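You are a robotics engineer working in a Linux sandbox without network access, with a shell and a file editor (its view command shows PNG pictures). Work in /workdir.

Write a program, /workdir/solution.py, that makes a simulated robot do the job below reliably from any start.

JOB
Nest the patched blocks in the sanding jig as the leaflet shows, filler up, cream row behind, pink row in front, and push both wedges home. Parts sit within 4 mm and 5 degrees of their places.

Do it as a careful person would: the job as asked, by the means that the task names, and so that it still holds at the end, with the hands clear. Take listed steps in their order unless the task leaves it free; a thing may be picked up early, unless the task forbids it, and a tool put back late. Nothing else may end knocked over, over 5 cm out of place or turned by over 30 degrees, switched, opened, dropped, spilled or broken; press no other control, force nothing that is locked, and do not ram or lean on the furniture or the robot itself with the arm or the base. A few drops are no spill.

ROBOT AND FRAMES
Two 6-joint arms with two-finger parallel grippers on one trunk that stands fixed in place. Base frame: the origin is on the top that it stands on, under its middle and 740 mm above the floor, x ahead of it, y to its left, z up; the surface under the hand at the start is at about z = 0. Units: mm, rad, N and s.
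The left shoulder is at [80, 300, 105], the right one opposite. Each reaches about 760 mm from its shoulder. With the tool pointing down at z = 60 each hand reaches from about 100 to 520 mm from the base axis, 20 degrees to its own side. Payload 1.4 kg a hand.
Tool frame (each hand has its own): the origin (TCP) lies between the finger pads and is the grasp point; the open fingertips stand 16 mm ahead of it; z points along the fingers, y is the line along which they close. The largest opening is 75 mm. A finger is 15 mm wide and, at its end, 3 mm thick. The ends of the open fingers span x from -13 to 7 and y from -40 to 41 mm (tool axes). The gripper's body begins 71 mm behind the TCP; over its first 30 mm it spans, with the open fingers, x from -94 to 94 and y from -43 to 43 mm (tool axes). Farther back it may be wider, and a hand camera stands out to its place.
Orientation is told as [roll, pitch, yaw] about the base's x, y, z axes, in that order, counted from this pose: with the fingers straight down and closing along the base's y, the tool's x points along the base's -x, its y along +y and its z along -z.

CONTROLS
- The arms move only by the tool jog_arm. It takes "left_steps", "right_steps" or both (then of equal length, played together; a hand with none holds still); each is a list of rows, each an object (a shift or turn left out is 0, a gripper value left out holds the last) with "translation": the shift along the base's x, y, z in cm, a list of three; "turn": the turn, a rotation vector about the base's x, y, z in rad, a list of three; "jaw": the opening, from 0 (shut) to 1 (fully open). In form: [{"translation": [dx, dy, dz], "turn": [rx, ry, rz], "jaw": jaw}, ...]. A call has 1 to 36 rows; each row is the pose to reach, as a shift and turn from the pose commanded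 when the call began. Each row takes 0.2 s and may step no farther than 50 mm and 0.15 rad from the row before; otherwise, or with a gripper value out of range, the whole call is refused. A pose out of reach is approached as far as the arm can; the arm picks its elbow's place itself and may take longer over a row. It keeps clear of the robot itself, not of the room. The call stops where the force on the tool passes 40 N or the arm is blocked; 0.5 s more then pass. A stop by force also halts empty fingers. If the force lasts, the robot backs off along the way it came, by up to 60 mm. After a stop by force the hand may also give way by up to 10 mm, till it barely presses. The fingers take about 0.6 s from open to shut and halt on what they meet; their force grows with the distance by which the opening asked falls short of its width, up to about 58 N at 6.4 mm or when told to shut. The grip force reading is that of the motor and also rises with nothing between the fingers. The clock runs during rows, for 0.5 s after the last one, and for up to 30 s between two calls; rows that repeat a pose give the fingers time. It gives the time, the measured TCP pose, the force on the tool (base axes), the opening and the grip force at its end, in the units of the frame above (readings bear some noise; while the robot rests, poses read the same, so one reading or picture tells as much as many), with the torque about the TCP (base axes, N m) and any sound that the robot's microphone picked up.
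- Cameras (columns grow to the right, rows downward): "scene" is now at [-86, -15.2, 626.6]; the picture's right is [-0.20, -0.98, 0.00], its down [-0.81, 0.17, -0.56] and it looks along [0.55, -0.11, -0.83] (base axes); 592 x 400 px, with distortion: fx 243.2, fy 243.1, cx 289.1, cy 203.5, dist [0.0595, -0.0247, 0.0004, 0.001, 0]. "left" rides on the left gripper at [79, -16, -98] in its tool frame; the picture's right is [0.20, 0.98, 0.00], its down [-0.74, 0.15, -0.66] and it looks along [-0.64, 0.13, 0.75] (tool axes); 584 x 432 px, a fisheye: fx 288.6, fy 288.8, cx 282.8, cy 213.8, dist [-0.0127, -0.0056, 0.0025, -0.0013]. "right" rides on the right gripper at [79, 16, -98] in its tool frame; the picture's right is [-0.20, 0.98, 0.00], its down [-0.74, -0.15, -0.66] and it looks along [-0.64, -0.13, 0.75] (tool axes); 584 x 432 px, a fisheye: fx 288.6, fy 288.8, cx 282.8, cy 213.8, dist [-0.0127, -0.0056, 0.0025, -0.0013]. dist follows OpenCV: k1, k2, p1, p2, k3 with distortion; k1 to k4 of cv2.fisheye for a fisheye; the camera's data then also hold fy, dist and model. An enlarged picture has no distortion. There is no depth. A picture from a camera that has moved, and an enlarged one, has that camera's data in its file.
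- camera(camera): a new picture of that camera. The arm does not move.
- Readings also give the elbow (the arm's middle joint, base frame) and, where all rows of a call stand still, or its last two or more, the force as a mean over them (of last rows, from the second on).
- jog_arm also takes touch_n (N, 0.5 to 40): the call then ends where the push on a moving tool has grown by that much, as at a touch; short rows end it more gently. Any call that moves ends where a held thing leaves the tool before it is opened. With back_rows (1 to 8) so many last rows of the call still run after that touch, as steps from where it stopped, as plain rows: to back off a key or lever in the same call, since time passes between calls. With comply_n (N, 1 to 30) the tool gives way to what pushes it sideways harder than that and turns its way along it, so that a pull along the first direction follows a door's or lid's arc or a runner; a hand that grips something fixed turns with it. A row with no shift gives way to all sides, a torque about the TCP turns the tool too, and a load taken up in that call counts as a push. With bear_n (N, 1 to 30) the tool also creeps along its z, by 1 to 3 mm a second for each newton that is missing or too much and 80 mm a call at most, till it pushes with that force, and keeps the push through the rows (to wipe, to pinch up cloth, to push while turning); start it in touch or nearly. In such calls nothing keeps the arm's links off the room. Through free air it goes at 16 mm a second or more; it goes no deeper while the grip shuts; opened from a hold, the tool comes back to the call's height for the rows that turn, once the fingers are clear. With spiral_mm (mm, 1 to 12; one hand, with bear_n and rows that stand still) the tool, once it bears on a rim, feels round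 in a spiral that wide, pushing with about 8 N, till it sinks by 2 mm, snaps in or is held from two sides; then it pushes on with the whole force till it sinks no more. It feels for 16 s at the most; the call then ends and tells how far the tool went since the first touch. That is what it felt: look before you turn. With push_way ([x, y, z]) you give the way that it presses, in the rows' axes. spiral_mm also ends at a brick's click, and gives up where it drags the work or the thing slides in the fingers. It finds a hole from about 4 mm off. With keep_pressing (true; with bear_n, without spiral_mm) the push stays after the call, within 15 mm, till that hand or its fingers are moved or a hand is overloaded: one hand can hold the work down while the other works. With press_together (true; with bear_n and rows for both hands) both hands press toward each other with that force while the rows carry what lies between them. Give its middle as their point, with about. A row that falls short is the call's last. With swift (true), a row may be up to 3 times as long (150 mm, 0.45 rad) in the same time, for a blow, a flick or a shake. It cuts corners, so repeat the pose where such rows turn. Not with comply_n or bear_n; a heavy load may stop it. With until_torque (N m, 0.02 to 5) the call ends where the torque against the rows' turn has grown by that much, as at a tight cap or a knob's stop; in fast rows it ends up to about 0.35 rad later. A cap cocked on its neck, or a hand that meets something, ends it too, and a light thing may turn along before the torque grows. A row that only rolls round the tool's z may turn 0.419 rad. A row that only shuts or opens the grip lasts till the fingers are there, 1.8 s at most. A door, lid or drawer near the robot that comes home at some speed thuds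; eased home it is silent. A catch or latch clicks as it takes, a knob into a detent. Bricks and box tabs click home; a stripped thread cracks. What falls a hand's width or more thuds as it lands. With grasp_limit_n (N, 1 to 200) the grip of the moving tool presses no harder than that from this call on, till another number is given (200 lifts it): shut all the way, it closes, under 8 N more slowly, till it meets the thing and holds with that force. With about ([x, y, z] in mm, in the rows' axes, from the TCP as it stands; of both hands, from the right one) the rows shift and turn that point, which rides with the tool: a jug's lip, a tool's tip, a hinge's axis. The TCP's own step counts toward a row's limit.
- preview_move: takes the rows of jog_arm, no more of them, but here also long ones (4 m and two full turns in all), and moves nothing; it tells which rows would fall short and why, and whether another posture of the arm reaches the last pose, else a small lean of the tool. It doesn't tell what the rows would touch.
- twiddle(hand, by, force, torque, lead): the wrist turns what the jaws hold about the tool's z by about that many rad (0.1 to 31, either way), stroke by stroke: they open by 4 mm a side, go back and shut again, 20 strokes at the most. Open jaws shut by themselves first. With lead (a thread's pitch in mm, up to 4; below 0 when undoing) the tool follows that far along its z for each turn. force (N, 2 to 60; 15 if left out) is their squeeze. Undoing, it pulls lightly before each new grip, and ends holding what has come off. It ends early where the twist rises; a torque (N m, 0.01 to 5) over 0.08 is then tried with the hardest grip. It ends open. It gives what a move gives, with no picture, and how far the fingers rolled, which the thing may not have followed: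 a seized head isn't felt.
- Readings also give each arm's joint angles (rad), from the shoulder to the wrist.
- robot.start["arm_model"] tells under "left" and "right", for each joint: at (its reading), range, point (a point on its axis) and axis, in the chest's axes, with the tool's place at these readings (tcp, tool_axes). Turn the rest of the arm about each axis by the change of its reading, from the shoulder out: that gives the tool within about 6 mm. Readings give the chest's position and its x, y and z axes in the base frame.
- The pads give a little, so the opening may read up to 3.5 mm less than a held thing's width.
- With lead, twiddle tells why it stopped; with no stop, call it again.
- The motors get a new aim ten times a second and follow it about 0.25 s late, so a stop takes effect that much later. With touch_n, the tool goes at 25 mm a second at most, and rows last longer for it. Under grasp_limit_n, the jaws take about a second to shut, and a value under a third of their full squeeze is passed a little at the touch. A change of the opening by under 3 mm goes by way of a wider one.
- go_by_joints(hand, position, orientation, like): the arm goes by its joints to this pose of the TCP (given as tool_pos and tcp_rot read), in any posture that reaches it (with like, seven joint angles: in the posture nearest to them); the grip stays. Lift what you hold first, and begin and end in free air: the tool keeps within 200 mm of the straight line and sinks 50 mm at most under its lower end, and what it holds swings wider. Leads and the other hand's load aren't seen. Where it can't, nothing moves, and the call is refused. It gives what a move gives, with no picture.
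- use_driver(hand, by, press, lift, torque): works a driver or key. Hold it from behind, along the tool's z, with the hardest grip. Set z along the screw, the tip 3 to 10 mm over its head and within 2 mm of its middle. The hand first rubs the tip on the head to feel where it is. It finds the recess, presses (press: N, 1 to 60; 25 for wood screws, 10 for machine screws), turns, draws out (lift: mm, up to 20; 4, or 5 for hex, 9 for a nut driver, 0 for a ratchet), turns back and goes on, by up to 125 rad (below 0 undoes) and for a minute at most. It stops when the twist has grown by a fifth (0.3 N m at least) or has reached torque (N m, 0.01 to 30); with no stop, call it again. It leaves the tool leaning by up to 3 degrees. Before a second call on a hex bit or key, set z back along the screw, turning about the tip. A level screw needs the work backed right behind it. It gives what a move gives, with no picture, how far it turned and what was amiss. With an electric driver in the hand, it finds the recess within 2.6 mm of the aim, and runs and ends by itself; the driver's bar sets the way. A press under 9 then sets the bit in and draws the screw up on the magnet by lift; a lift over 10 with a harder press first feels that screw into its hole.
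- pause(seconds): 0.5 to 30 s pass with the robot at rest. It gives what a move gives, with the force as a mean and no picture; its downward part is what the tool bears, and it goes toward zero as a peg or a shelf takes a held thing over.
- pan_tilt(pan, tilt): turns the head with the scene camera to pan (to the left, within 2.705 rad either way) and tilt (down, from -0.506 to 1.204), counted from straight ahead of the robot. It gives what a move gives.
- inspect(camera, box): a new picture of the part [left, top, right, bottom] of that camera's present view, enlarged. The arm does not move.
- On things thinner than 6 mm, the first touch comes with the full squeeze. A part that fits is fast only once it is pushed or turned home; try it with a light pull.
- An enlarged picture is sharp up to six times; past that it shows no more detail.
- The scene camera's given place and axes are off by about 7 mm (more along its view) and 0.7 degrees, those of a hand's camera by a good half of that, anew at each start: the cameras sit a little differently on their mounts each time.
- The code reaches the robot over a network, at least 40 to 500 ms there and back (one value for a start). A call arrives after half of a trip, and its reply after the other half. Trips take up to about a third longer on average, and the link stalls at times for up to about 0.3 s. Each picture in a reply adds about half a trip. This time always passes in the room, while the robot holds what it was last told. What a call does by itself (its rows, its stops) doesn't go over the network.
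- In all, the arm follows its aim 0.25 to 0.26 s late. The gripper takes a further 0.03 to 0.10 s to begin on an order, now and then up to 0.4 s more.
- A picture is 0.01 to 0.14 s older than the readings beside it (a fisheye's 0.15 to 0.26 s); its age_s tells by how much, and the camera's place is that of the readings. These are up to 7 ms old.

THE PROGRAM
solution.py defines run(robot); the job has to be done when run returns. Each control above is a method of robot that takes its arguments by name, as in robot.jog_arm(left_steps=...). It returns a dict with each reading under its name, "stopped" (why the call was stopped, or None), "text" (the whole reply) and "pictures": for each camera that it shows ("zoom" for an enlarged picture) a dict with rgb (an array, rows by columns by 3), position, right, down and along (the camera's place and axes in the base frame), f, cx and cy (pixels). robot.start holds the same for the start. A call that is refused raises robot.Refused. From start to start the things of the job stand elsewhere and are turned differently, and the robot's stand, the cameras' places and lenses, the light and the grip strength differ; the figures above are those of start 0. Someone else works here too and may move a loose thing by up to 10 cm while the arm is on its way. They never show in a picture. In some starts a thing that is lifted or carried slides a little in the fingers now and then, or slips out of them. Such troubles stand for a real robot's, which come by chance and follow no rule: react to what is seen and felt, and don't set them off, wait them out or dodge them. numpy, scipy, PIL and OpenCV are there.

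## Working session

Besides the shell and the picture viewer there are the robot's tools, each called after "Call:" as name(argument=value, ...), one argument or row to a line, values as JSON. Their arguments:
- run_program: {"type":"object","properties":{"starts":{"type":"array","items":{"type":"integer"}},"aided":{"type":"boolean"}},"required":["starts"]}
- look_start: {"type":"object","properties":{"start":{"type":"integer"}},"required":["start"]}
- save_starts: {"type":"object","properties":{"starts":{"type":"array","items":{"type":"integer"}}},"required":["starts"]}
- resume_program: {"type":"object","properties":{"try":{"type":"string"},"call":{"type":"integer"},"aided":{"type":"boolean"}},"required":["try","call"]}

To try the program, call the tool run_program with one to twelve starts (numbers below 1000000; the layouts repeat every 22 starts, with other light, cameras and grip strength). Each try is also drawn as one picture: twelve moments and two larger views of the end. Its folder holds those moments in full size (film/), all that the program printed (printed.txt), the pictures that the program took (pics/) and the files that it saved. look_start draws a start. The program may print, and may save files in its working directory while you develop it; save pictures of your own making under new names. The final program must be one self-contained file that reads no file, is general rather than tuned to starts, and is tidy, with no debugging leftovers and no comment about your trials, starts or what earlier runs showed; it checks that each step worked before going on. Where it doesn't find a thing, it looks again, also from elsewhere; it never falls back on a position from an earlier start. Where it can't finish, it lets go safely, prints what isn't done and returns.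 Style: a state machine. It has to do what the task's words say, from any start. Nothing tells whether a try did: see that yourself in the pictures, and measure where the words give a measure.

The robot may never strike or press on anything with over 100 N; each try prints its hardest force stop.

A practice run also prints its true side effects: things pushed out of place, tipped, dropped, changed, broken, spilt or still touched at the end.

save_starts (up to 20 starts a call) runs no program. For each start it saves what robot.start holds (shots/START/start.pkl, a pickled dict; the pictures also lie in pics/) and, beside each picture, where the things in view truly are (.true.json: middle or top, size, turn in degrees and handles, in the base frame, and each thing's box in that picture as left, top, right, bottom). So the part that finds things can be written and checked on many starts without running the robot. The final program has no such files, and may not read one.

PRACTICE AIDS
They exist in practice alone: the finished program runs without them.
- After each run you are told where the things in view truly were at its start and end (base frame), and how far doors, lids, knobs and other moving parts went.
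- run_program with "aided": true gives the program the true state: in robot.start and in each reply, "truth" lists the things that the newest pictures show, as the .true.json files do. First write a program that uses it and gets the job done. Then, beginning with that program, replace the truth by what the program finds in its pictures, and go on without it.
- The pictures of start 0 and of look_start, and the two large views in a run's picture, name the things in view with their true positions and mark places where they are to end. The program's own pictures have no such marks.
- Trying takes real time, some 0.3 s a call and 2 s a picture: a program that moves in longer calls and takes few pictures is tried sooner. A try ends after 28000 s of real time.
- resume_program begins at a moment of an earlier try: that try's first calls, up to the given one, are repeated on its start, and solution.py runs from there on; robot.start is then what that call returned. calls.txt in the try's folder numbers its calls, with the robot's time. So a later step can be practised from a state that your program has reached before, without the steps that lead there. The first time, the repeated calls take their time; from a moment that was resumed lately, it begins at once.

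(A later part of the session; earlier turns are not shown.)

```bash
cd /workdir && cat src/g_plan.py; cat dv.py
```

```text
from f_scene import *


# ---------------------------------------------------------------- planning

LEANS = np.arange(-50, 51, 5) * DEG
CARRY = 44.0            # height of a carried part's underside
OVER_JIG = 57.0         # the same above the jig


def lowest_at(tool, z):
    """The tool, raised or lowered so that the lowest point of its fingers is at that height."""
    return raised(tool, z - apply(tool, FINGERS[1].corners)[:, 2].min())


class Grip:
    """A way to hold a part: the tool's pose in the part's frame, and how awkward that is."""

    def __init__(self, shape, station, bite, flip, lean):
        x, y, self.width, off_centre = station
        pads = shift(x, y) @ turn(z=flip) @ turn(y=lean) @ DOWN
        self.pose, self.bite = lowest_at(pads @ shift(1.5, 0, 4 - TIP), shape.height - bite), bite
        self.cost = off_centre + (lean / (25 * DEG)) ** 2


def grips_on(shape, stations, bite):
    return [Grip(shape, station, bite, flip, lean) for station in stations for flip in (0, np.pi) for lean in LEANS]


# Stations are x and y on the part, its width there, and a cost for being off its middle.
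STATIONS = {BLOCK: [(0, 0, 35.8, 0)], BAR: [(x, 0, 20, abs(x) / 30) for x in (0, -35, 35, -70, 70)],
            WEDGE: [(42, 0, 38, 0), (8, 8.2, 21.7, 1)]}
SEATING_GRIPS = {shape: grips_on(shape, STATIONS[shape], bite) for shape, bite in ((BLOCK, 8.5), (BAR, 12), (WEDGE, 10))}
DEEP_GRIPS = {shape: grips_on(shape, STATIONS[shape], bite) for shape, bite in ((BLOCK, 16), (BAR, 13), (WEDGE, 14))}


def overshot(slide):
    """The slide, lengthened by what the joints' friction and play swallow."""
    length = np.linalg.norm(slide)
    return slide * (1 + min(1.0, 1.5 / length)) if length else slide


def parked_tool(side):
    return from_polar(side, [2.4 * side, 335, 125, 0, 0, -0.15])


def parked_body(side):
    return hand_of(parked_tool(side), WIDEST) + links_of(side, joints_for(side, parked_tool(side)))


def within_reach(arm, place):
    """The polar place, drawn toward the middle of the arm's reach as far as it needs."""
    for pull in np.arange(0, 200, 10) * np.sign(380 - place[1]):
        drawn = place + [0, pull, 0, 0, 0, 0]
        if arm.room(from_polar(arm.side, drawn)) > 0.05:
            return drawn
    return place


def above(arm, tool, height):
    return from_polar(arm.side, within_reach(arm, polar(arm.side, raised(tool, height))))


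def polar_line(side, a, b):
    count = int(np.abs((b - a) * [max(a[1], b[1]), 1, 1, 200, 200, 200]).max() / 18) + 1
    return [from_polar(side, a + (b - a) * (k + 1) / count) for k in range(count)]


def is_clear(arm, tools, opening, obstacles, margin, held=None):
    """Whether the arm reaches all the poses and keeps off the obstacles and off itself."""
    tools = np.asarray(tools)
    if arm.room(tools).min() < 0.025:
        return False
    hand = hand_of(np.eye(4), opening)
    fingers = np.vstack([thing.skin() for thing in hand[:2] + [held] * bool(held)])
    body = np.vstack([thing.skin() for thing in hand[2:]])
    for points, gap in ((fingers, margin), (body, margin + 4)):
        if clearance(swept(tools, points), obstacles, gap) < gap:
            return False
    links = [links_of(arm.side, q) for q in arm.joints(tools)]
    if clearance(np.vstack([link.skin() for own in links for link in own[1:]]), obstacles, margin + 8) < margin + 8:
        return False
    whole = np.vstack([fingers, body])
    return all(clearance(apply(tool, whole), own[:2], 20) >= margin + 4 for tool, own in zip(tools, links))


def route(arm, start, goal, opening, obstacles, held=None, radii=(None, 400, 300, 210)):
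    """Legs that lead up, round the arm's base and down to the goal, and keep a held part level."""
    a, b = polar(arm.side, start), polar(arm.side, goal)
    lowest = max(a[2], b[2], 0 if held else 90)
    for height in lowest + np.array([0, 18, 45, 100, 180]):
        up, over = (within_reach(arm, np.r_[end[:2], height, end[3:]]) for end in (a, b))
        for radius in radii:
            for early, late in ((a, b), (b, b), (a, a)):
                bends = [np.r_[end[0], radius or end[1], height, axes[3:]] for end, axes in ((up, early), (over, late))]
                marks = [a, up, *bends, over, b]
                legs = [(polar_line(arm.side, p, q), margin) for p, q, margin in zip(marks, marks[1:], (-4, 9, 9, 9, 0))
                        if np.abs(p - q).max() > 1e-6]
                if all(arm.room(leg).min() > 0.025 for leg, _ in legs) and all(
                        is_clear(arm, leg, opening, obstacles, margin, held) for leg, margin in legs):
                    return [leg for leg, _ in legs] or [[goal]]
    return None


def grip_costs(arm, poses, grips, lift):
    """How awkward each grip is on a part at each of the poses; infinite where the arm can't."""
    tools = np.asarray(poses)[..., None, :, :] @ np.array([grip.pose for grip in grips])
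    room = np.minimum(arm.room(tools), arm.room(raised(tools, lift)))
    return np.where(room > 0.06, 0.06 / np.maximum(room, 0.06) + [grip.cost / 2 for grip in grips], np.inf)


class Transfer:
    """One part taken by one arm to a goal: a place in the jig, or a spot on the table."""

    def __init__(self, arm, part, grip, goal, place=None):
        self.arm, self.part, self.grip, self.goal, self.place = arm, part, grip, goal, place
        self.opening = grip.width + 16
        self.release = grip.width + (6 if place and place.push else 13)

    def way_in(self):
        """The tool's poses from where it looks at the part down to where it grips."""
        tool = self.part.pose @ self.grip.pose
        return [above(self.arm, tool, CARRY), raised(tool, self.grip.bite + 6), tool]

    def way_down(self):
        """The tool's poses from where it looks at the goal down to where it lets go."""
        tool = self.goal @ (inverse(self.arm.held.pose) if self.arm.held else self.grip.pose)
        return [raised(tool, OVER_JIG - BOARD if self.place else CARRY), tool]


class Stroke:
    """Shut fingers that come down on or beside a part and slide it: the tool's poses relative to the part."""

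    def __init__(self, arm, part, tools):
        self.arm, self.part = arm, part
        self.relative = [inverse(part.pose) @ tool for tool in tools]

    def tools(self):
        return [self.part.pose @ pose for pose in self.relative]


class Planner:
    """Chooses which arm takes which part, and how."""

    def __init__(self, scene):
        self.scene, self.arms = scene, scene.rig.arms

    def obstacles(self, arm, but=None):
        return self.scene.obstacles(but) + parked_body(-arm.side)

    def goals(self, place):
        goal = self.scene.jig.pose @ place.release
        return [goal, goal @ turn(z=np.pi)] if place.kind == "bar" else [goal]

    def can_come(self, arm, tool, opening):
        return route(arm, parked_tool(arm.side), tool, opening, self.obstacles(arm))

    def can_pick(self, move):
        """Whether the fingers get down beside the part; narrows their opening as far as that needs."""
        hover, near, tool = move.way_in()
        for play, margin in ((16, 2), (10, 1.5), (5, 0.3)):
            move.opening = move.grip.width + play
            if is_clear(move.arm, line(hover, near, 15) + line(near, tool, 8), move.opening,
                        self.obstacles(move.arm, move.part), margin):
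                return True
        return False

    def can_put(self, move):
        return is_clear(move.arm, line(*move.way_down(), 15), move.release, self.obstacles(move.arm, move.part), 0.3)

    def can_carry(self, move):
        held = move.part.at(inverse(move.grip.pose))
        return self.can_come(move.arm, move.way_in()[0], move.opening) and route(
            move.arm, move.way_in()[0], move.way_down()[0], move.grip.width, self.obstacles(move.arm, move.part), held)

    def direct_ways(self, part, place):
        """The transfers of the part straight to the place that the arms reach, with their costs, best first."""
        grips, ways = SEATING_GRIPS[part.shape], []
        for arm in self.arms:
            for goal in self.goals(place):
                costs = grip_costs(arm, part.pose, grips, 16) + grip_costs(arm, goal, grips, OVER_JIG - BOARD)
                ways += [(cost, Transfer(arm, part, grip, goal, place)) for cost, grip in zip(costs, grips) if cost < 9]
        return sorted(ways, key=lambda way: way[0])

    def ranked(self, parts, places):
        """The parts in the order that suits the first place, given that the others need parts too."""
        costs = np.array([[min([cost for cost, _ in self.direct_ways(part, place)], default=4) for place in places]
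                          for part in parts]).clip(0, 4)

        def total(k):
            rest = np.delete(costs, k, 0)[:, 1:]
            return costs[k, 0] + rest[linear_sum_assignment(rest)].sum()

        return [parts[k] for k in sorted(range(len(parts)), key=total)]

    def direct(self, part, place):
        fit = (move for _, move in self.direct_ways(part, place) if self.can_pick(move) and self.can_put(move))
        return next((move for move, _ in zip(fit, range(3)) if self.can_carry(move)), None)

    def free_spots(self, part):
        """Poses on the table where the part would lie well clear of everything."""
        spots = lattice(np.arange(-420, 61, 35), np.arange(-490, 491, 35), np.arange(12) * 30 * DEG)
        poses = np.array([self.scene.jig.pose @ planar(*spot) for spot in spots])
        points = swept(poses, part.shape.skin[part.shape.skin[:, 2] == FOOT][::5] + [0, 0, 4])
        free = apply(inverse(self.scene.jig.pose), points)[:, 0] > -480
        for thing in self.scene.things(but=part) + STAND:
            near = np.flatnonzero(np.linalg.norm(points - thing.pose[:3, 3], axis=1) < thing.shape.radius + 40)
            free[near] &= thing.gap(points[near] * [1, 1, 0] + [0, 0, 4]) > (45 if thing in STAND else 24)
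        return poses[free.reshape(len(poses), -1).all(1)]

    def staged(self, part, place=None):
        """A transfer to a spot on the table; with a place, to one from which it goes there directly."""
        spots = self.free_spots(part)
        costs = np.linalg.norm(spots[:, :3, 3] - part.pose[:3, 3], axis=1) / 400
        if place:
            costs = costs + self.onward_costs(part, spots, place)
        grips = (DEEP_GRIPS if self.scene.is_loose(part) else SEATING_GRIPS)[part.shape]
        ways = []
        for arm in self.arms:
            picks = grip_costs(arm, part.pose, grips, 22)
            usable = [k for k in np.argsort(picks) if picks[k] < 9]
            usable = (k for k in usable if self.can_pick(Transfer(arm, part, grips[k], None)))
            for k, _ in zip(usable, range(6)):
                totals = costs + picks[k] + grip_costs(arm, spots, grips[k:k + 1], CARRY)[:, 0]
                ways += [(totals[n], Transfer(arm, part, grips[k], spots[n])) for n in np.argsort(totals)[:12]]
        for cost, move in sorted(ways, key=lambda way: way[0])[:30]:
            if cost < np.inf and self.can_put(move) and (not place or self.leads_on(move, place)) and self.can_carry(move):
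                return move
        return None

    def onward_costs(self, part, spots, place):
        grips, costs = SEATING_GRIPS[part.shape], np.full(len(spots), np.inf)
        for arm in self.arms:
            for goal in self.goals(place):
                puts = grip_costs(arm, goal, grips, OVER_JIG - BOARD)
                usable = (k for k in np.argsort(puts)
                          if puts[k] < 9 and self.can_put(Transfer(arm, part, grips[k], goal, place)))
                for k, _ in zip(usable, range(4)):
                    costs = np.minimum(costs, puts[k] + 2 * grip_costs(arm, spots, grips[k:k + 1], CARRY)[:, 0])
        return costs

    def leads_on(self, move, place):
        """Whether the part could go straight to the place after the transfer."""
        pose, move.part.pose = move.part.pose, move.goal
        onward = self.direct(move.part, place)
        move.part.pose = pose
        return onward

    def unloading(self, move):
        """The transfer, turned toward a spot on the table that suits the way the part is held now."""
        arm = move.arm
        spots = self.free_spots(move.part)
        tools = spots @ inverse(arm.held.pose)
        costs = np.linalg.norm(spots[:, :3, 3] - arm.tool[:3, 3], axis=1) + 100 * np.abs(
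            arm.joints(tools)[:, 5] - arm.joints(arm.tool)[5])
        costs[~(np.minimum(arm.room(tools), arm.room(raised(tools, CARRY))) > 0.08)] = np.inf
        for k in np.argsort(costs)[:20]:
            new = Transfer(arm, move.part, move.grip, spots[k])
            if self.can_put(new) and route(arm, arm.tool, new.way_down()[0], arm.opening, self.obstacles(arm), arm.held):
                return new
        return None

    # ------------------------------------------------------------ parts that the fingers don't get round

    def distance(self, part):
        return min(np.linalg.norm(part.pose[:3, 3] - arm_base(arm.side)) for arm in self.arms)

    def slides(self, part):
        """Free straight slides of a loose part, the most useful first."""
        def hardship(pose):
            distance = self.distance(part.at(pose))
            points = apply(pose, part.shape.skin * [0.5, 1, 0] + [0, 0, 5])
            return max(distance - 450, 200 - distance, 0) + 4 * (22 - clearance(points, others, 22))

        others, slides = self.scene.things(but=part) + STAND, []
        least = min(clearance(part.skin(), others, 6), 6) - 0.5
        for angle in np.arange(24) * 15 * DEG:
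            way = np.array([np.cos(angle), np.sin(angle), 0])
            for length in np.arange(10, 261, 10):
                if clearance(part.skin() + length * way, others, 6) < least:
                    break
                slides.append((hardship(shift(*length * way) @ part.pose) + 0.15 * length, length * way))
        return [slide for cost, slide in sorted(slides, key=lambda s: s[0]) if cost < hardship(part.pose) - 15]

    def drag(self, part):
        """A stroke that presses on the part's top, so far back that it won't tip, and slides it."""
        spots = lattice(*[np.arange(low, high, 3) for low, high in zip(part.shape.low[:2], part.shape.high[:2])], [10])
        spots = spots[(part.shape.gap(spots) < -5) & (np.abs(spots[:, 0]) < 45)]
        tried = set()
        for slide in self.slides(part):
            way = slide / np.linalg.norm(slide)
            if tuple(way.round(3)) in tried:
                continue
            tried.add(tuple(way.round(3)))
            steady = spots[part.shape.gap(spots + 1.1 * part.shape.height * way @ part.pose[:3, :3]) < 0]
            points = apply(part.pose, steady) * [1, 1, 0] + [0, 0, part.shape.height]
            askew = np.abs(np.cross(points - part.pose[:3, 3], way)[:, 2])
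            for point in points[np.argsort(askew)[:12:3]]:
                stroke = self.stroke_at(part, point, slide)
                if stroke:
                    return stroke
        return None

    def stroke_at(self, part, point, slide):
        arm = min(self.arms, key=lambda arm: np.linalg.norm(point - arm_base(arm.side)))
        bearing = polar(arm.side, shift(*point) @ DOWN)[0]
        for lean, twist in lattice(np.r_[0:71:5, -10, -20, -30] * DEG, [np.pi / 2, -np.pi / 2, 0]):
            tips = shift(*point) @ turn(z=bearing) @ turn(y=-lean) @ turn(z=twist) @ DOWN @ shift(0, 0, -TIP)
            start = lowest_at(tips, point[2])
            tools = [above(arm, start, 25), start, shift(*slide) @ start]
            if arm.room(tools).min() > 0.04 and is_clear(
                    arm, line(*tools[:2], 10) + line(*tools[1:], 15), 0, self.obstacles(arm, part), 3) and self.can_come(
                    arm, tools[0], 0):
                return Stroke(arm, part, tools)
        return None

    def viewpoints(self):
        """Arms and tool poses from which a hand's camera sees spots worth a look, with those spots, best first."""
        scene, found = self.scene, []
        for arm in self.arms:
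            for bearing, radius, twist in lattice(np.arange(-1.2, 2.3, 0.35), [250, 400], [-1.4, -0.7, 0, 0.7, 1.4]):
                tool = from_polar(arm.side, [bearing * arm.side, radius, 120, twist, 0, 0])
                rays = apply(inverse(tool @ arm.mount), scene.cells)
                seen = (np.abs(rays[:, 0]) < 0.7 * rays[:, 2]) & (np.abs(rays[:, 1] / rays[:, 2] + 0.05) < 0.3)
                seen &= np.linalg.norm(rays, axis=1) < 380
                if scene.unseen[seen].sum() > 0.4:
                    found.append((arm, tool, seen))
        return sorted(found, key=lambda view: -scene.unseen[view[2]].sum())

    # ------------------------------------------------------------ the last millimetres

    def entry(self, load, goal, seen_way):
        """The poses through which a held part goes from above the jig to its goal."""
        if load.shape is BAR:
            end = np.sign(goal[:3, 0] @ seen_way)       # the end that the camera sees goes in first
            tilted = [goal @ shift(x * end, 0, z - BOARD) @ turn(y=2 * DEG * end)
                      for x, z in ((-4.5, OVER_JIG - 3), (-4.5, 31), (2, 31))]
            return tilted + [goal @ shift(1.5 * end, 0, 6), goal]
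        if load.shape is WEDGE:
            return [raised(goal, OVER_JIG - BOARD), goal]
        movable = [part for part in self.scene.parts if apart(part.pose, goal)[0] < 60 + part.shape.radius]
        outline = apply(goal, BLOCK.rim[BLOCK.rim[:, 2] == FOOT] + [0, 0, 8])
        offsets = lattice(np.arange(-8, 8.1, 0.5), np.arange(-8, 8.1, 0.5), [0]) @ goal[:3, :3].T
        points = outline + offsets[:, None]
        from_parts = np.min([part.gap(points).min(1) for part in movable] + [np.full(len(offsets), 9)], axis=0)
        from_jig, far = self.scene.jig.gap(points).min(1), np.linalg.norm(offsets, axis=1)
        upper = offsets[np.argmax(np.minimum(from_parts, 3.5) - 0.15 * far)]
        lower = offsets[np.argmax(np.minimum(np.minimum(from_jig, 2.5), from_parts + 1.8) - 0.15 * far)]
        trace("entry", upper @ self.scene.jig.pose[:3, :3], lower @ self.scene.jig.pose[:3, :3], np.max(np.minimum(from_parts, 3.5)))  #dev
        past, home = upper + overshot(lower - upper), lower + overshot(-lower)
        return [shift(*offset[:2], z - BOARD) @ goal for offset, z in (
            (upper, OVER_JIG - 3), (upper, FENCE + 2), (past, FENCE + 2), (lower, BOARD + 1), (home, BOARD))]

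    def push(self, part, place):
        """The stroke that pushes a lined-up part to its place and a little beyond."""
        way, jig = np.r_[place.push, 0.0], self.scene.jig.pose
        home = place.pose[:3, 3] + {BAR: (-10, 0, 0), WEDGE: (-2, -50, 0)}[part.shape]
        left = -(self.scene.miss(part, place.pose)[:3] @ way)
        ways = []
        for flip, lean, side_lean in lattice([0, np.pi], LEANS[2:-2], [0, -15 * DEG, 15 * DEG]):
            tips = shift(*home) @ turn(z=np.arctan2(way[1], way[0]) + np.pi / 2 + flip) @ turn(y=lean) @ turn(x=side_lean)
            tool = lowest_at(tips @ DOWN @ shift(1.5, 0, 6 - TIP), BOARD + 7)
            before, end = (jig @ shift(*way * mm) @ tool for mm in (-left - 11, -5))
            tools = [raised(before, 34), before, end]
            for arm in self.arms:
                room = arm.room(tools).min()
                if room > 0.06:
                    ways.append((0.06 / room + (lean ** 2 + 4 * side_lean ** 2) / (25 * DEG) ** 2, arm, tools))
        for _, arm, tools in sorted(ways, key=lambda way: way[0]):
            if is_clear(arm, line(*tools[:2], 10), 0, self.obstacles(arm), 1) and is_clear(
                    arm, line(*tools[1:], 10), 0, self.obstacles(arm, part), 1) and self.can_come(arm, tools[0], 0):
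                return Stroke(arm, part, tools)
        return None
"""dev helpers"""
import sys,os,json,glob,pickle,time
os.environ['OMP_NUM_THREADS']=os.environ['OPENBLAS_NUM_THREADS']='1'
sys.path.insert(0,'/workdir/src')
from PIL import Image
import builtins,devhead
for _n in('trace','U','xyw'):setattr(builtins,_n,getattr(devhead,_n))
devhead._ECHO.append(print)
import importlib
globals().update({k:v for k,v in vars(importlib.import_module(sorted(os.path.basename(f)[:-3] for f in glob.glob('/workdir/src/[a-y]_*.py'))[-1])).items() if k[0]!='_'})
np.set_printoptions(precision=2,suppress=True,linewidth=200)
U=np.array([1,1,1,57.3,57.3,57.3])
def pic(f):
    d=json.load(open(f[:-4]+'.json'));d['rgb']=np.array(Image.open(f).convert('RGB'));return d
def draw(v,T,others=(),k=1,gamma=0.8):
    im=(255*(v.rgb/255.)**gamma).astype('u1');im[v.masked>0]=im[v.masked>0]//4*3+np.array([0,0,50],'u1')
    im=cv2.resize(im,None,fx=k,fy=k,interpolation=cv2.INTER_CUBIC)
    if T:
        for u in v.project(v.edges(T,others)[0]):
            x,y=np.rint((u+.5)*k-.5).astype(int);im[y,x]=(0,255,0)
    return im
def mont(ims,cols,out='v/a.png',scale=1):
    h=max(i.shape[0] for i in ims);w=max(i.shape[1] for i in ims);R=np.zeros((h*((len(ims)-1)//cols+1),w*cols,3),'u1')
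    for k,i in enumerate(ims):R[k//cols*h:k//cols*h+i.shape[0],k%cols*w:k%cols*w+i.shape[1]]=i
    if scale!=1:R=cv2.resize(R,None,fx=scale,fy=scale,interpolation=cv2.INTER_AREA)
    Image.fromarray(R).save(out)
def read_tool(r,h):
    T=shift(*r[h+'_tool_pos']);T[:3,:3]=Rotation.from_euler('xyz',r[h+'_tcp_rot']).as_matrix();return T@DOWN
def robot_things(r):
    T=[]
    for h,s in SIDES.items():
        t=read_tool(r,h);T+=hand_of(t,r[h+'_opening'])+links_of(s,joints_for(s,t))
    return T
def xyw(p): return np.array([p[0,3],p[1,3],yaw_of(p)/DEG])
class End(BaseException): pass
def load_log(run):
    L=pickle.load(open(run+'/log.pkl','rb'));fs=sorted(glob.glob(run+'/pics/*.png'),key=lambda f:int(os.path.basename(f).split('_')[0]))
    k=3
    for i,l in enumerate(L):
        for c,p in l[2]['pictures'].items():
            if i==0: p['file']=f'{run}/pics/000_{c}.png'
            else: p['file']=fs[k] if k<len(fs) else None;k+=1
    return L
def with_rgb(r):
    r=dict(r);r['pictures']={c:dict(p,rgb=np.array(Image.open(p['file']).convert('RGB'))) for c,p in r['pictures'].items() if p['file'] and os.path.exists(p['file'])};return r
class Replay:
    class Refused(Exception): pass
    def __init__(s,run,stop=10**9):
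        s.L=load_log(run);s.k=0;s.start=with_rgb(s.L[0][2]);s.stop=stop;devhead._LOG[:]=[0]
    def __getattr__(s,name):
        def call(**k):
            if s.k+1>=len(s.L) or s.k+1>s.stop: raise End()
            if s.L[s.k+1][0]!=name: print('DIVERGED at',s.k+1,name,s.L[s.k+1][0]);raise End()
            s.k+=1;devhead._LOG.append(0);r=s.L[s.k][2]
            if 'refused' in r: raise s.Refused(r['refused'])
            return with_rgb(r)
        return call
def truth_of(L):
    d={}
    for l in L:
        for t in l[2].get('truth') or []: d[tuple(t['centre'])]=t
    return [t for t in d.values() if t['name']!='leaflet']
def kind_of(t): return [k for k in SHAPES if k in t['name']][0]
def why(arm,tools,opening,obstacles,held=None):
    tools=np.asarray(tools);out=['room %.2f'%arm.room(tools).min()]
    if arm.room(tools).min()<=-1: return out
    hand=hand_of(np.eye(4),opening)+([held] if held else [])
    for h in hand:
        for o in obstacles:
            c=clearance(swept(tools,h.skin()),[o],14)
            if c<14: out.append(f'{h.kind}-{o.kind} {c:.1f}')
    for k in (1,2,3):
        P=np.vstack([links_of(arm.side,q)[k].skin() for q in arm.joints(tools)])
        for o in obstacles:
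            c=clearance(P,[o],18)
            if c<18: out.append(f'link{k}-{o.kind} {c:.1f}')
    W=np.vstack([h.skin() for h in hand])
    out.append('self %.1f'%min(clearance(apply(t,W),links_of(arm.side,q)[:2],20) for t,q in zip(tools,arm.joints(tools))))
    return out
class R0:
    start=pickle.load(open('/workdir/shots/0/start.pkl','rb'))
    class Refused(Exception):pass
def layout(n):
    L=pickle.load(open(f'/workdir/lay/{n}.pkl','rb'));job=Job(R0);sc=job.scene
    sc.jig=Thing('jig',JIG,L['jig']);sc.leaflet=Thing('leaflet',LEAFLET,L['leaflet']);sc.parts=[Thing(k,SHAPES[k],p) for k,p in L['parts']];return job
```

```bash
cd /workdir && ls runs | tail -12; ls runs/013_start0 | head -20; cat runs/013_start0/printed.txt; grep -n "PLAN\|TROUBLE\|SEAT\|held" runs/013_start0/trace.txt | cut -c1-220 | head -150
```

```text
010_start7
011_start0
011_start2
012_start0
012_start2
013_start0
013_start10
013_start15
013_start2
013_start4
013_start5
013_start7
calls.txt
film
film.png
log.pkl
pics
printed.txt
solution.py
trace.txt
seat: the pink block has slid too far in the fingers
seat: the pink block has slid too far in the fingers
seat: the pink block has slid too far in the fingers
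seat: the pink block has slid too far in the fingers
seat: the pink block 2 from the left doesn't go in
choose: the middle bar is blocked by a part that lies astray
approach: the bar is not where it was
approach: the bar is not where it was
approach: the bar is not where it was
approach: the bar is not where it was
approach: the bar is not where it was
not done: middle bar, pink block 2 from the left, front bar, left wedge, right wedge
calls 555 real 2501 cpu 182
45:[33] PLAN middle bar approach right [-240.94   27.04   93.37] [-47.5  -0.   90. ] 36 [  1.02 336.47  24.78   0.6   -0.    -0.17] [  0.61 450.04  42.78   0.95   0.    -0.17]
55:[40] held 1.00 1 [ 0.1   0.32  0.88  0.06 -0.19  0.07]
59:[42] held 1.00 1 [ 0.01 -0.02 -0.06 -0.01  0.09 -0.04]
64:[45] held 1.00 1 [ 0.04  0.03  0.09 -0.    0.08 -0.03]
66:[45] SEAT 1 0 [-0.61  0.56 -1.13 -0.32  0.06 -0.12]
74:[48] PLAN cream block 1 from the left approach left [-141.25  380.38 -102.07] [-18.   124.65  90.  ] 51.80 [  0.15 281.99  39.13  -1.94   0.     0.17] [ -0.49 453.16  57.13   2.05   0.     0.17]
87:[58] held 0.98 1 [ 0.06 -0.12  0.39 -0.05  0.55  0.03]
92:[61] held 0.91 1 [ 0.13 -0.03 -0.28 -0.01 -0.15  0.12]
99:[64] held 1.00 1 [ 0.04 -0.03 -0.16 -0.02  0.03  0.01]
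102:[64] SEAT 1 0 [-0.52 -0.33  0.2   0.23  0.09  0.11]
111:[67] PLAN cream block 2 from the left approach left [-240.2   285.12 -109.22] [-18.    75.35 -90.  ] 51.80 [ -0.25 186.77  39.55  -1.67   0.    -0.35] [ -0.57 475.33  57.55  -1.01  -0.    -0.35]
121:[74] held 0.98 1 [-0.39 -0.29  0.01 -0.15  0.36 -0.  ]
125:[76] held 1.00 1 [ 0.27 -0.18 -0.23 -0.04  0.03 -0.18]
133:[79] held 0.82 1 [ 0.04 -0.06 -0.06  0.08 -0.13  0.02]
137:[79] SEAT 1 0 [-0.02 -2.23  0.52 -0.4  -0.11 -0.08]
139:[81] held 0.86 1 [ 0.16 -0.1  -0.15  0.1   0.15 -0.07]
143:[81] SEAT 1 1 [ 0.02 -1.9   0.73 -0.66  0.05 -0.02]
153:[84] PLAN cream block 6 from the left approach right [-138.55 -253.65  -64.98] [ -18.   -124.65  -90.  ] 51.80 [  0.03 275.24  38.88  -1.18   0.     0.09] [  0.33 420.07  56.88  -1.91  -0.     0.09]
166:[93] held 0.98 1 [ 0.22 -0.84 -0.18  0.05  0.9   0.16]
170:[95] held 0.98 1 [-0.39 -0.09  0.35  0.05 -0.18 -0.19]
177:[98] held 0.99 1 [-0.16 -0.06 -0.01  0.02 -0.34 -0.  ]
180:[98] SEAT 1 0 [-0.05  0.16  0.26 -0.38  0.11 -0.07]
189:[101] PLAN cream block 5 from the left approach right [-312.75 -360.84   61.41] [-18.   -75.35  90.  ] 51.80 [ -0.77 139.03  38.88  -1.31  -0.     0.09] [  0.44 439.07  56.88  -2.02  -0.     0.09]
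199:[108] held 0.96 1 [ 0.13 -0.41 -0.24 -0.19  0.56  0.02]
203:[110] held 1.00 1 [ 0.37 -0.04 -0.21  0.    0.28  0.09]
211:[113] held 0.98 1 [ 0.19  0.06  0.02 -0.01  0.28  0.  ]
215:[113] SEAT 1 0 [-0.85  1.22  0.76  0.14 -0.07  0.33]
225:[116] PLAN cream block 4 from the left approach right [  80.36 -409.53 -130.29] [-18.   -26.05 -90.  ] 51.80 [ -0.3  513.67  39.26  -1.98   0.     0.35] [  0.53 460.95  57.26  -2.11  -0.     0.35]
235:[123] held 0.99 1 [ 0.27  0.    0.73 -0.13  0.52 -0.06]
239:[125] held 0.99 1 [ 0.05  0.08  0.04 -0.06  0.03 -0.15]
248:[128] held 0.99 1 [-0.09 -0.14  0.29  0.01 -0.05  0.11]
254:[128] SEAT 1 0 [-0.09  3.57  3.61  1.15 -0.06  0.27]
256:[130] held 0.98 1 [-0.05 -0.05  0.12  0.05  0.03  0.03]
262:[130] SEAT 1 1 [-0.17  3.46  3.62  1.8   0.08  0.42]
265:[132] held 0.99 1 [ 0.1   0.2  -0.38 -0.09  0.04 -0.14]
274:[135] held 0.99 1 [-0.12 -0.16  0.41  0.05 -0.11  0.04]
280:[135] SEAT 2 0 [-0.09  2.15  3.39  0.7   0.05  0.13]
282:[137] held 0.98 1 [-0.04  0.   -0.    0.05 -0.07 -0.05]
288:[137] SEAT 2 1 [-0.1   3.18  3.35  1.26  0.07  0.28]
290:[139] held 0.99 1 [ 0.02 -0.01  0.    0.04  0.01 -0.02]
296:[139] SEAT 2 2 [-0.12  3.4   3.29  1.75  0.11  0.39]
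299:[141] held 0.99 1 [ 0.1   0.17 -0.37 -0.14  0.1  -0.03]
308:[144] held 0.99 1 [-0.01 -0.05 -0.11  0.05 -0.25  0.03]
314:[144] SEAT 3 0 [-0.54  2.21  3.47  0.53 -0.04  0.19]
316:[146] held 0.98 1 [-0.   -0.01  0.01 -0.01  0.01  0.03]
322:[146] SEAT 3 1 [ 0.    2.18  3.45  1.18 -0.11  0.3 ]
334:[149] PLAN cream block 3 from the left approach left [ 28.42 288.87 137.06] [-18.    24.85  90.  ] 51.80 [ -0.1  445.43  39.49  -0.66  -0.    -0.44] [ -0.66 503.57  57.49  -0.92  -0.    -0.44]
345:[157] held 0.92 1 [-0.34 -0.31 -0.19  0.19  0.29  0.04]
349:[159] held 0.96 1 [ 0.07  0.01  0.05 -0.05  0.1   0.07]
359:[162] held 0.86 1 [ 0.03 -0.02  0.31  0.07  0.62 -0.05]
366:[162] SEAT 1 0 [ 0.84  0.43 13.77  0.43 -0.7   0.21]
369:[164] held 0.96 1 [ 0.27  0.13 -0.35 -0.19  0.26  0.05]
379:[167] held 0.79 8 [-0.72 -0.06  0.41  0.1  -0.89  0.16]
386:[167] SEAT 2 0 [-1.83 -0.66  0.43 -0.83  0.59 -0.21]
388:[169] held 0.85 1 [-0.17 -0.05  0.01  0.08 -0.25  0.13]
395:[169] SEAT 2 1 [-1.65 -0.93  0.38 -0.58  1.01 -0.38]
409:[172] PLAN pink block 6 from the left approach right [-231.19 -227.54   73.8 ] [ -74.   -124.65  -90.  ] 51.80 [  0.19 185.67  38.5    1.09   0.    -0.  ] [  0.39 368.2   56.5   -1.97  -0.     0.  ]
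421:[181] held 0.97 1 [-0.47  1.04  0.15 -0.01 -0.34  0.03]
425:[183] held 0.98 1 [ 0.38  0.25 -0.11 -0.07  0.63 -0.33]
435:[186] held 0.94 1 [-0.1  -0.04  0.02  0.03 -0.17  0.01]
441:[186] SEAT 1 0 [-1.91 -0.69 -0.21 -0.1   0.48  0.48]
443:[188] held 0.95 1 [-0.03  0.   -0.01  0.   -0.04 -0.01]
449:[188] SEAT 1 1 [-1.43 -0.7   0.26 -0.2   0.58  0.23]
461:[191] PLAN pink block 5 from the left approach right [ -65.91 -430.64  -29.49] [-74.   -75.35  90.  ] 51.80 [ -0.45 382.67  38.95  -0.07   0.    -0.09] [  0.49 387.9   56.95   1.07   0.    -0.09]
471:[198] held 0.99 1 [-0.16 -1.17 -0.53  0.15  0.85  0.24]
476:[201] held 0.95 1 [-0.56 -0.11  0.38 -0.11 -0.34 -0.13]
488:[204] held 0.85 1 [-0.31 -0.02  0.32 -0.12 -0.13 -0.05]
495:[204] SEAT 1 0 [-2.   -1.19  0.6   0.18  0.54  0.16]
497:[206] held 0.85 1 [-0.11  0.04  0.11 -0.13 -0.14 -0.05]
504:[206] SEAT 1 1 [-1.92 -1.02  0.5   0.21  0.85  0.2 ]
519:[209] PLAN pink block 1 from the left approach left [-53.03 401.37 -64.91] [-74.   124.65  90.  ] 51.80 [  0.16 373.38  38.95   1.84  -0.    -0.09] [ -0.55 403.34  56.95  -1.03  -0.    -0.09]
530:[217] held 0.99 1 [ 0.8   1.87 -0.38 -0.15  0.91 -0.37]
535:[220] held 0.95 1 [-0.41  0.18  0.26  0.03 -0.81 -0.  ]
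545:[223] held 0.89 1 [ 0.14 -0.01 -0.03  0.01  0.18  0.08]
550:[223] SEAT 1 0 [-5.51 -4.63  0.67 -0.64  0.81  0.09]
552:[225] held 0.90 1 [ 0.03  0.04  0.05 -0.02  0.11  0.01]
557:[225] SEAT 1 1 [-3.75 -3.21  0.84 -0.82  0.96  0.28]
559:[227] held 0.90 1 [ 0.03  0.    0.   -0.02  0.05  0.02]
564:[227] SEAT 1 2 [-3.65 -3.08  0.81 -0.74  0.99  0.26]
567:[229] held 0.95 1 [-0.01 -0.01 -0.09  0.04 -0.03 -0.04]
577:[232] held 0.91 1 [ 0.24 -0.03 -0.04  0.    0.39  0.06]
582:[232] SEAT 2 0 [-4.64 -3.82  0.27 -0.22  0.72  0.13]
584:[234] held 0.90 1 [-0.    0.02  0.02 -0.03  0.03  0.02]
589:[234] SEAT 2 1 [-3.75 -3.19  0.76 -0.66  1.06  0.3 ]
591:[236] held 0.90 1 [ 0.04  0.    0.01 -0.03  0.1   0.03]
596:[236] SEAT 2 2 [-3.62 -3.04  0.68 -0.61  1.01  0.29]
599:[238] held 0.98 1 [-0.04 -0.   -0.02  0.05  0.02 -0.02]
605:[238] TROUBLE the pink block has slid too far in the fingers
607:[238] PLAN pink block 1 from the left carry left [-53.03 401.42 -64.89] [  0. 280. 120.] 51.80 [  0.16 373.39  38.95   1.84  -0.    -0.09] [ -0.14 421.8   38.95  -0.92  -0.    -0.09]
611:[240] held 0.97 1 [-0.09  0.02  0.08 -0.13 -0.22 -0.12]
624:[245] PLAN pink block 1 from the left approach left [-68.01 271.64  97.09] [-74.   124.65  90.  ] 51.80 [ -0.18 356.65  38.95  -1.28  -0.    -0.09] [ -0.55 403.34  56.95  -1.03  -0.    -0.09]
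636:[252] held 0.80 1 [-0.52 -1.47  1.99 -0.17 -1.69 -0.17]
640:[254] held 0.96 1 [ 1.19 -0.72 -0.83  0.33  1.26 -0.07]
650:[257] held 0.90 1 [ 0.29 -0.19 -0.38  0.1   0.25 -0.1 ]
655:[257] SEAT 1 0 [-4.4  -4.15 -0.06 -0.25  0.76  0.07]
657:[259] held 0.90 1 [ 0.17 -0.07 -0.21  0.05  0.14 -0.11]
662:[259] SEAT 1 1 [-1.8  -1.56  0.1  -0.23  0.67  0.31]
675:[262] PLAN pink block 2 from the left approach left [-279.92  395.25   73.16] [-74.    75.35 -90.  ] 51.80 [  0.38 150.06  39.28   0.89   0.    -0.17] [ -0.65 430.2   57.28  -0.93  -0.    -0.17]
685:[269] held 0.66 8 [-0.07  1.23 -1.01  0.01 -0.85  0.82]
690:[272] held 0.96 1 [ 0.86  0.48 -0.38  0.13  1.34 -0.54]
700:[272] TROUBLE the pink block has slid too far in the fingers
702:[272] PLAN pink block 2 from the left carry left [-279.93  395.26   73.19] [-245.   35. -120.] 51.80 [  0.38 150.05  39.28   0.89   0.    -0.17] [ -1.04 345.32  39.28  -1.06  -0.    -0.17]
706:[274] held 0.99 1 [-0.17  0.22  0.31  0.09  0.38 -0.31]
718:[279] PLAN pink block 2 from the left approach left [-246.68   36.56 -119.19] [-74.    75.35 -90.  ] 51.80 [ -1.05 343.09  39.28  -1.04   0.    -0.17] [ -0.65 430.2   57.28  -0.93  -0.    -0.17]
729:[286] held 0.94 1 [-0.21 -1.39  1.1  -0.1   0.43 -0.52]
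733:[288] held 1.00 1 [ 0.42 -0.31 -0.49 -0.19 -0.07 -0.06]
747:[291] held 0.88 1 [-0.01 -0.02 -0.29 -0.08 -0.24  0.4 ]
755:[291] SEAT 1 0 [-3.24 -2.07  0.1  -0.82  0.61 -0.03]
757:[293] held 0.88 1 [ 0.14 -0.07 -0.26 -0.01  0.05  0.13]
765:[293] SEAT 1 1 [-3.55 -1.75  0.52 -0.57  1.33 -0.11]
767:[295] held 0.88 1 [ 0.15 -0.05 -0.22  0.    0.06  0.06]
775:[295] SEAT 1 2 [-3.51 -1.53  0.7  -0.5   1.33 -0.01]
778:[297] held 1.00 1 [ 0.18 -0.1  -0.1  -0.    0.22 -0.09]
788:[297] TROUBLE the pink block has slid too far in the fingers
790:[297] PLAN pink block 2 from the left carry left [-246.77   36.42 -119.12] [-245.   35. -120.] 51.80 [ -1.05 343.15  39.28  -1.04   0.    -0.17] [ -1.04 345.32  39.28  -1.06  -0.    -0.17]
794:[299] held 0.99 1 [-0.24  0.08  0.13  0.02 -0.13  0.1 ]
806:[304] PLAN pink block 2 from the left approach left [-248.13   35.67 -119.58] [-74.    75.35 -90.  ] 51.80 [ -1.05 343.13  39.28  -1.05   0.    -0.17] [ -0.65 430.2   57.28  -0.93  -0.    -0.17]
817:[311] held 0.92 1 [-0.25 -1.61  1.46 -0.01  0.64 -0.68]
821:[313] held 1.00 1 [ 0.29 -0.34 -0.41 -0.25 -0.34 -0.08]
835:[316] held 0.88 1 [-0.01 -0.03 -0.21 -0.1  -0.24  0.31]
843:[316] SEAT 1 0 [-5.03 -2.    0.79 -0.76  1.05  0.11]
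845:[318] held 0.88 1 [ 0.03 -0.04 -0.13 -0.03 -0.04  0.1 ]
853:[318] SEAT 1 1 [-4.98 -2.07  0.16 -0.61  1.54  0.07]
855:[320] held 0.88 1 [ 0.1  -0.03 -0.13 -0.01  0.06  0.04]
863:[320] SEAT 1 2 [-4.76 -1.95  0.36 -0.52  1.7   0.07]
866:[322] held 1.00 1 [ 0.23 -0.07 -0.12  0.02  0.28 -0.11]
880:[325] held 0.88 1 [-0.03  0.04 -0.09 -0.01 -0.15  0.12]
888:[325] SEAT 2 0 [-4.33 -1.67  0.2  -0.22  0.83  0.04]
890:[327] held 0.88 1 [ 0.05 -0.01 -0.07  0.    0.03  0.03]
898:[327] SEAT 2 1 [-3.39 -1.21  0.41 -0.02  1.22  0.16]
900:[329] held 0.88 1 [ 0.05 -0.02 -0.07  0.01  0.03  0.02]
908:[329] SEAT 2 2 [-3.3  -1.12  0.52 -0.13  1.34  0.19]
911:[331] held 1.00 1 [ 0.07 -0.07 -0.02  0.06  0.11 -0.13]
925:[334] held 0.88 1 [ 0.    0.05 -0.05 -0.02 -0.07  0.13]
933:[334] SEAT 3 0 [-4.24 -1.13  0.42 -0.31  0.9   0.05]
935:[336] held 0.88 1 [ 0.01 -0.   -0.03 -0.    0.01  0.02]
943:[336] SEAT 3 1 [-3.24 -1.1   0.55 -0.17  1.19  0.15]
945:[338] held 0.88 1 [ 0.03 -0.   -0.05 -0.01  0.01  0.01]
953:[338] SEAT 3 2 [-3.02 -1.04  0.61 -0.15  1.25  0.16]
969:[341] PLAN pink block 3 from the left approach left [ -2.7  279.7  120.43] [-74.    26.05  90.  ] 51.80 [ -0.13 417.91  39.48  -0.92  -0.    -0.26] [ -0.73 460.58  57.48  -0.85  -0.    -0.26]
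982:[348] held 0.98 1 [-1.06 -1.37  1.3   0.21 -0.77 -0.43]
986:[350] held 0.95 1 [ 0.58 -0.24 -0.56  0.1   1.33  0.15]
1002:[353] held 0.84 1 [-0.4   0.13  0.3  -0.21 -0.38 -0.15]
1014:[353] SEAT 1 0 [-3.75 -0.07  0.42 -0.01  0.8   0.05]
1016:[355] held 0.85 1 [ 0.03 -0.   -0.02 -0.04 -0.1  -0.03]
1028:[355] SEAT 1 1 [-2.16  0.33  0.72 -0.18  0.85  0.26]
1046:[358] PLAN pink block 4 from the left approach right [ -36.68 -316.91   62.95] [-74.   -24.85 -90.  ] 51.80 [ -0.14 381.44  38.95  -1.91  -0.    -0.09] [  0.6  414.64  56.95   0.96   0.    -0.09]
1058:[367] held 0.95 1 [ 0.48 -0.04 -0.37 -0.09  0.12 -0.23]
1063:[370] held 0.92 1 [ 0.73  0.22 -0.77  0.02  0.51  0.21]
1080:[373] held 0.78 8 [-0.05  0.05  0.18 -0.02  0.46 -0.04]
```

```bash
cd /workdir && grep -n "track bar\|PLAN\|TROUBLE" runs/013_start0/trace.txt | cut -c1-130 | awk 'NR%2==1' | head -70
```

```text
45:[33] PLAN middle bar approach right [-240.94   27.04   93.37] [-47.5  -0.   90. ] 36 [  1.02 336.47  24.78   0.6   -0.    -0.17
71:[48] track bar [-48.35   0.05  90.  ] [-0.24 -0.52  0.12] 0.99 84.01
74:[48] PLAN cream block 1 from the left approach left [-141.25  380.38 -102.07] [-18.   124.65  90.  ] 51.80 [  0.15 281.99  39.1
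101:[64] track bar [-47.87   0.38  90.02] [ 0.26 -0.51  0.14] 0.59 86.80
111:[67] PLAN cream block 2 from the left approach left [-240.2   285.12 -109.22] [-18.    75.35 -90.  ] 51.80 [ -0.25 186.77  39.
135:[79] track bar [-48.06   0.93  89.95] [-0.35  0.   -0.16] 1.00 43.00
148:[84] track bar [-47.73   0.97  90.05] [0.35 0.04 0.11] 1.00 43.00
159:[88] track bar [-48.62   1.19  90.13] [-0.88  0.22  0.08] 0.98 42.30
179:[98] track bar [-47.85   1.19  89.96] [ 0.32 -0.   -0.11] 0.69 59.10
189:[101] PLAN cream block 5 from the left approach right [-312.75 -360.84   61.41] [-18.   -75.35  90.  ] 51.80 [ -0.77 139.03  3
213:[113] track bar [-47.98   1.29  90.16] [0.15 0.   0.09] 0.73 73.40
225:[116] PLAN cream block 4 from the left approach right [  80.36 -409.53 -130.29] [-18.   -26.05 -90.  ] 51.80 [ -0.3  513.67  3
250:[128] track bar [-47.78   1.34  89.94] [ 0.15 -0.   -0.05] 0.91 44.90
267:[132] track bar [-47.92   1.34  89.94] [-0.14  0.   -0.01] 0.99 49.50
284:[137] track bar [-47.78   1.34  89.95] [-0.04  0.   -0.03] 0.91 44.90
301:[141] track bar [-47.95   1.35  89.98] [-0.18  0.    0.01] 0.99 48.80
318:[146] track bar [-47.77   1.35  89.94] [-0.03  0.   -0.03] 0.90 44.90
334:[149] PLAN cream block 3 from the left approach left [ 28.42 288.87 137.06] [-18.    24.85  90.  ] 51.80 [ -0.1  445.43  39.49
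361:[162] track bar [-48.12   1.35  89.91] [-0.02  0.   -0.17] 1.00 50.34
381:[167] track bar [-48.01   1.34  89.98] [ 0.05 -0.    0.24] 1.00 44.48
400:[172] track bar [-47.63   1.45  90.18] [0.4 0.1 0.2] 1.00 43.00
427:[183] track bar [-48.26   1.45  90.36] [-0.63  0.    0.19] 1.00 13.00
445:[188] track bar [-47.47   1.45  90.11] [ 0.36 -0.   -0.  ] 0.97 29.00
461:[191] PLAN pink block 5 from the left approach right [ -65.91 -430.64  -29.49] [-74.   -75.35  90.  ] 51.80 [ -0.45 382.67  38
490:[204] track bar [-47.51   0.77  90.06] [ 0.05 -0.32 -0.02] 0.98 80.05
509:[209] track bar [-47.58   0.89  90.09] [-0.08  0.12  0.04] 0.98 139.12
537:[220] track bar [-47.85   0.86  90.19] [-0.27 -0.03  0.1 ] 0.95 69.51
554:[225] track bar [-47.8    1.02  90.11] [ 0.12  0.13 -0.06] 0.92 53.60
569:[229] track bar [-47.68   0.92  90.05] [ 0.05 -0.09 -0.07] 0.94 74.43
586:[234] track bar [-47.65   1.04  90.08] [ 0.06  0.06 -0.  ] 0.91 54.84
601:[238] track bar [-47.53   0.93  89.98] [-0.01 -0.15 -0.13] 0.93 74.13
607:[238] PLAN pink block 1 from the left carry left [-53.03 401.42 -64.89] [  0. 280. 120.] 51.80 [  0.16 373.39  38.95   1.84  -
621:[245] track bar [-46.79   1.02  90.37] [-0.05  0.09 -0.01] 0.96 17.75
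628:[247] track bar [-47.36   0.94  90.01] [-0.63  0.02 -0.37] 0.91 44.88
652:[257] track bar [-47.53   0.97  90.05] [0.07 0.1  0.05] 0.94 55.07
667:[262] track bar [-47.5    0.92  90.04] [-0.04 -0.09 -0.05] 0.97 112.32
692:[272] track bar [-47.55   0.92  90.02] [-0.05  0.   -0.03] 0.99 77.22
702:[272] PLAN pink block 2 from the left carry left [-279.93  395.26   73.19] [-245.   35. -120.] 51.80 [  0.38 150.05  39.28   0
715:[279] track bar [-48.17   0.99  88.43] [0.11 0.17 0.24] 0.98 85.04
722:[281] track bar [-48.17   0.96  88.12] [ 0.01 -0.03 -0.31] 0.81 100.75
749:[291] track bar [-47.49   1.51  89.46] [-0.97  0.57  0.14] 0.75 56.98
769:[295] track bar [-47.45   1.6   89.91] [0.04 0.06 0.  ] 0.95 75.31
788:[297] TROUBLE the pink block has slid too far in the fingers
796:[299] track bar [-48.06   1.45  87.91] [-0.74 -0.15 -2.05] 0.78 89.99
806:[304] PLAN pink block 2 from the left approach left [-248.13   35.67 -119.58] [-74.    75.35 -90.  ] 51.80 [ -1.05 343.13  39.
823:[313] track bar [-46.07   1.56  89.22] [ 1.45 -0.03  1.29] 0.76 56.30
847:[318] track bar [-47.15   1.53  89.73] [ 0.2  -0.08  0.55] 0.91 71.66
868:[322] track bar [-46.78   1.38  89.66] [ 0.2  -0.   -0.05] 0.90 69.64
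892:[327] track bar [-46.87   1.52  89.72] [0.12 0.04 0.02] 0.93 72.69
913:[331] track bar [-46.69   1.53  89.67] [ 0.06 -0.   -0.08] 0.85 68.77
937:[336] track bar [-46.79   1.47  89.73] [ 0.1  -0.03  0.02] 0.93 73.61
958:[341] track bar [-46.21   1.51  89.88] [ 0.59 -0.01  0.15] 0.84 89.49
973:[343] track bar [-46.09   1.18  89.75] [ 0.13 -0.33 -0.14] 0.83 30.61
1004:[353] track bar [-45.78   1.26  89.86] [ 0.63 -0.01  0.06] 0.97 36.24
1033:[358] track bar [-46.27   1.24  89.86] [-0.6  -0.01  0.04] 0.99 73.00
1065:[370] track bar [-46.01   0.44  89.87] [ 0.25 -0.81  0.01] 0.96 66.14
1096:[375] track bar [-43.9    0.44  90.13] [ 2.11 -0.02  0.26] 0.40 45.00
1126:[378] PLAN pink block 2 from the left approach left [-75.95  78.82 -89.16] [-74.    75.35 -90.  ] 51.80 [ -0.64 426.53  57.28
1155:[390] track bar [-46.41   0.5   89.8 ] [-0.16  0.   -0.09] 0.88 69.17
1166:[390] PLAN pink block 2 from the left carry left [-75.79  78.28 -89.78] [-245.   70. -120.] 51.80 [ -0.64 427.    57.28  -0.9
1180:[397] track bar [-51.19   0.82  89.45] [-1.62  0.24  1.85] 0.89 73.74
1187:[399] track bar [-52.15   0.82  89.67] [-0.96  0.01  0.22] 0.88 81.99
1215:[409] track bar [-52.11   1.45  89.64] [ 0.05  0.63 -0.04] 0.10 49.56
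1239:[413] track bar [-52.07   1.56  89.68] [0.09 0.74 0.01] 0.08 47.73
1267:[418] track bar [-52.07   1.51  89.7 ] [0.09 0.69 0.03] 0.10 47.90
1291:[422] track bar [-52.07   1.53  89.74] [0.09 0.7  0.07] 0.08 47.72
1319:[427] track bar [-52.12   1.53  89.82] [0.04 0.71 0.14] 0.08 49.61
1343:[431] track bar [-52.09   1.51  89.74] [0.06 0.69 0.07] 0.08 50.12
1371:[436] track bar [-52.15   1.55  89.74] [0.01 0.73 0.07] 0.10 50.26
1395:[440] track bar [-52.17   1.55  89.73] [-0.02  0.73  0.06] 0.08 49.47
```

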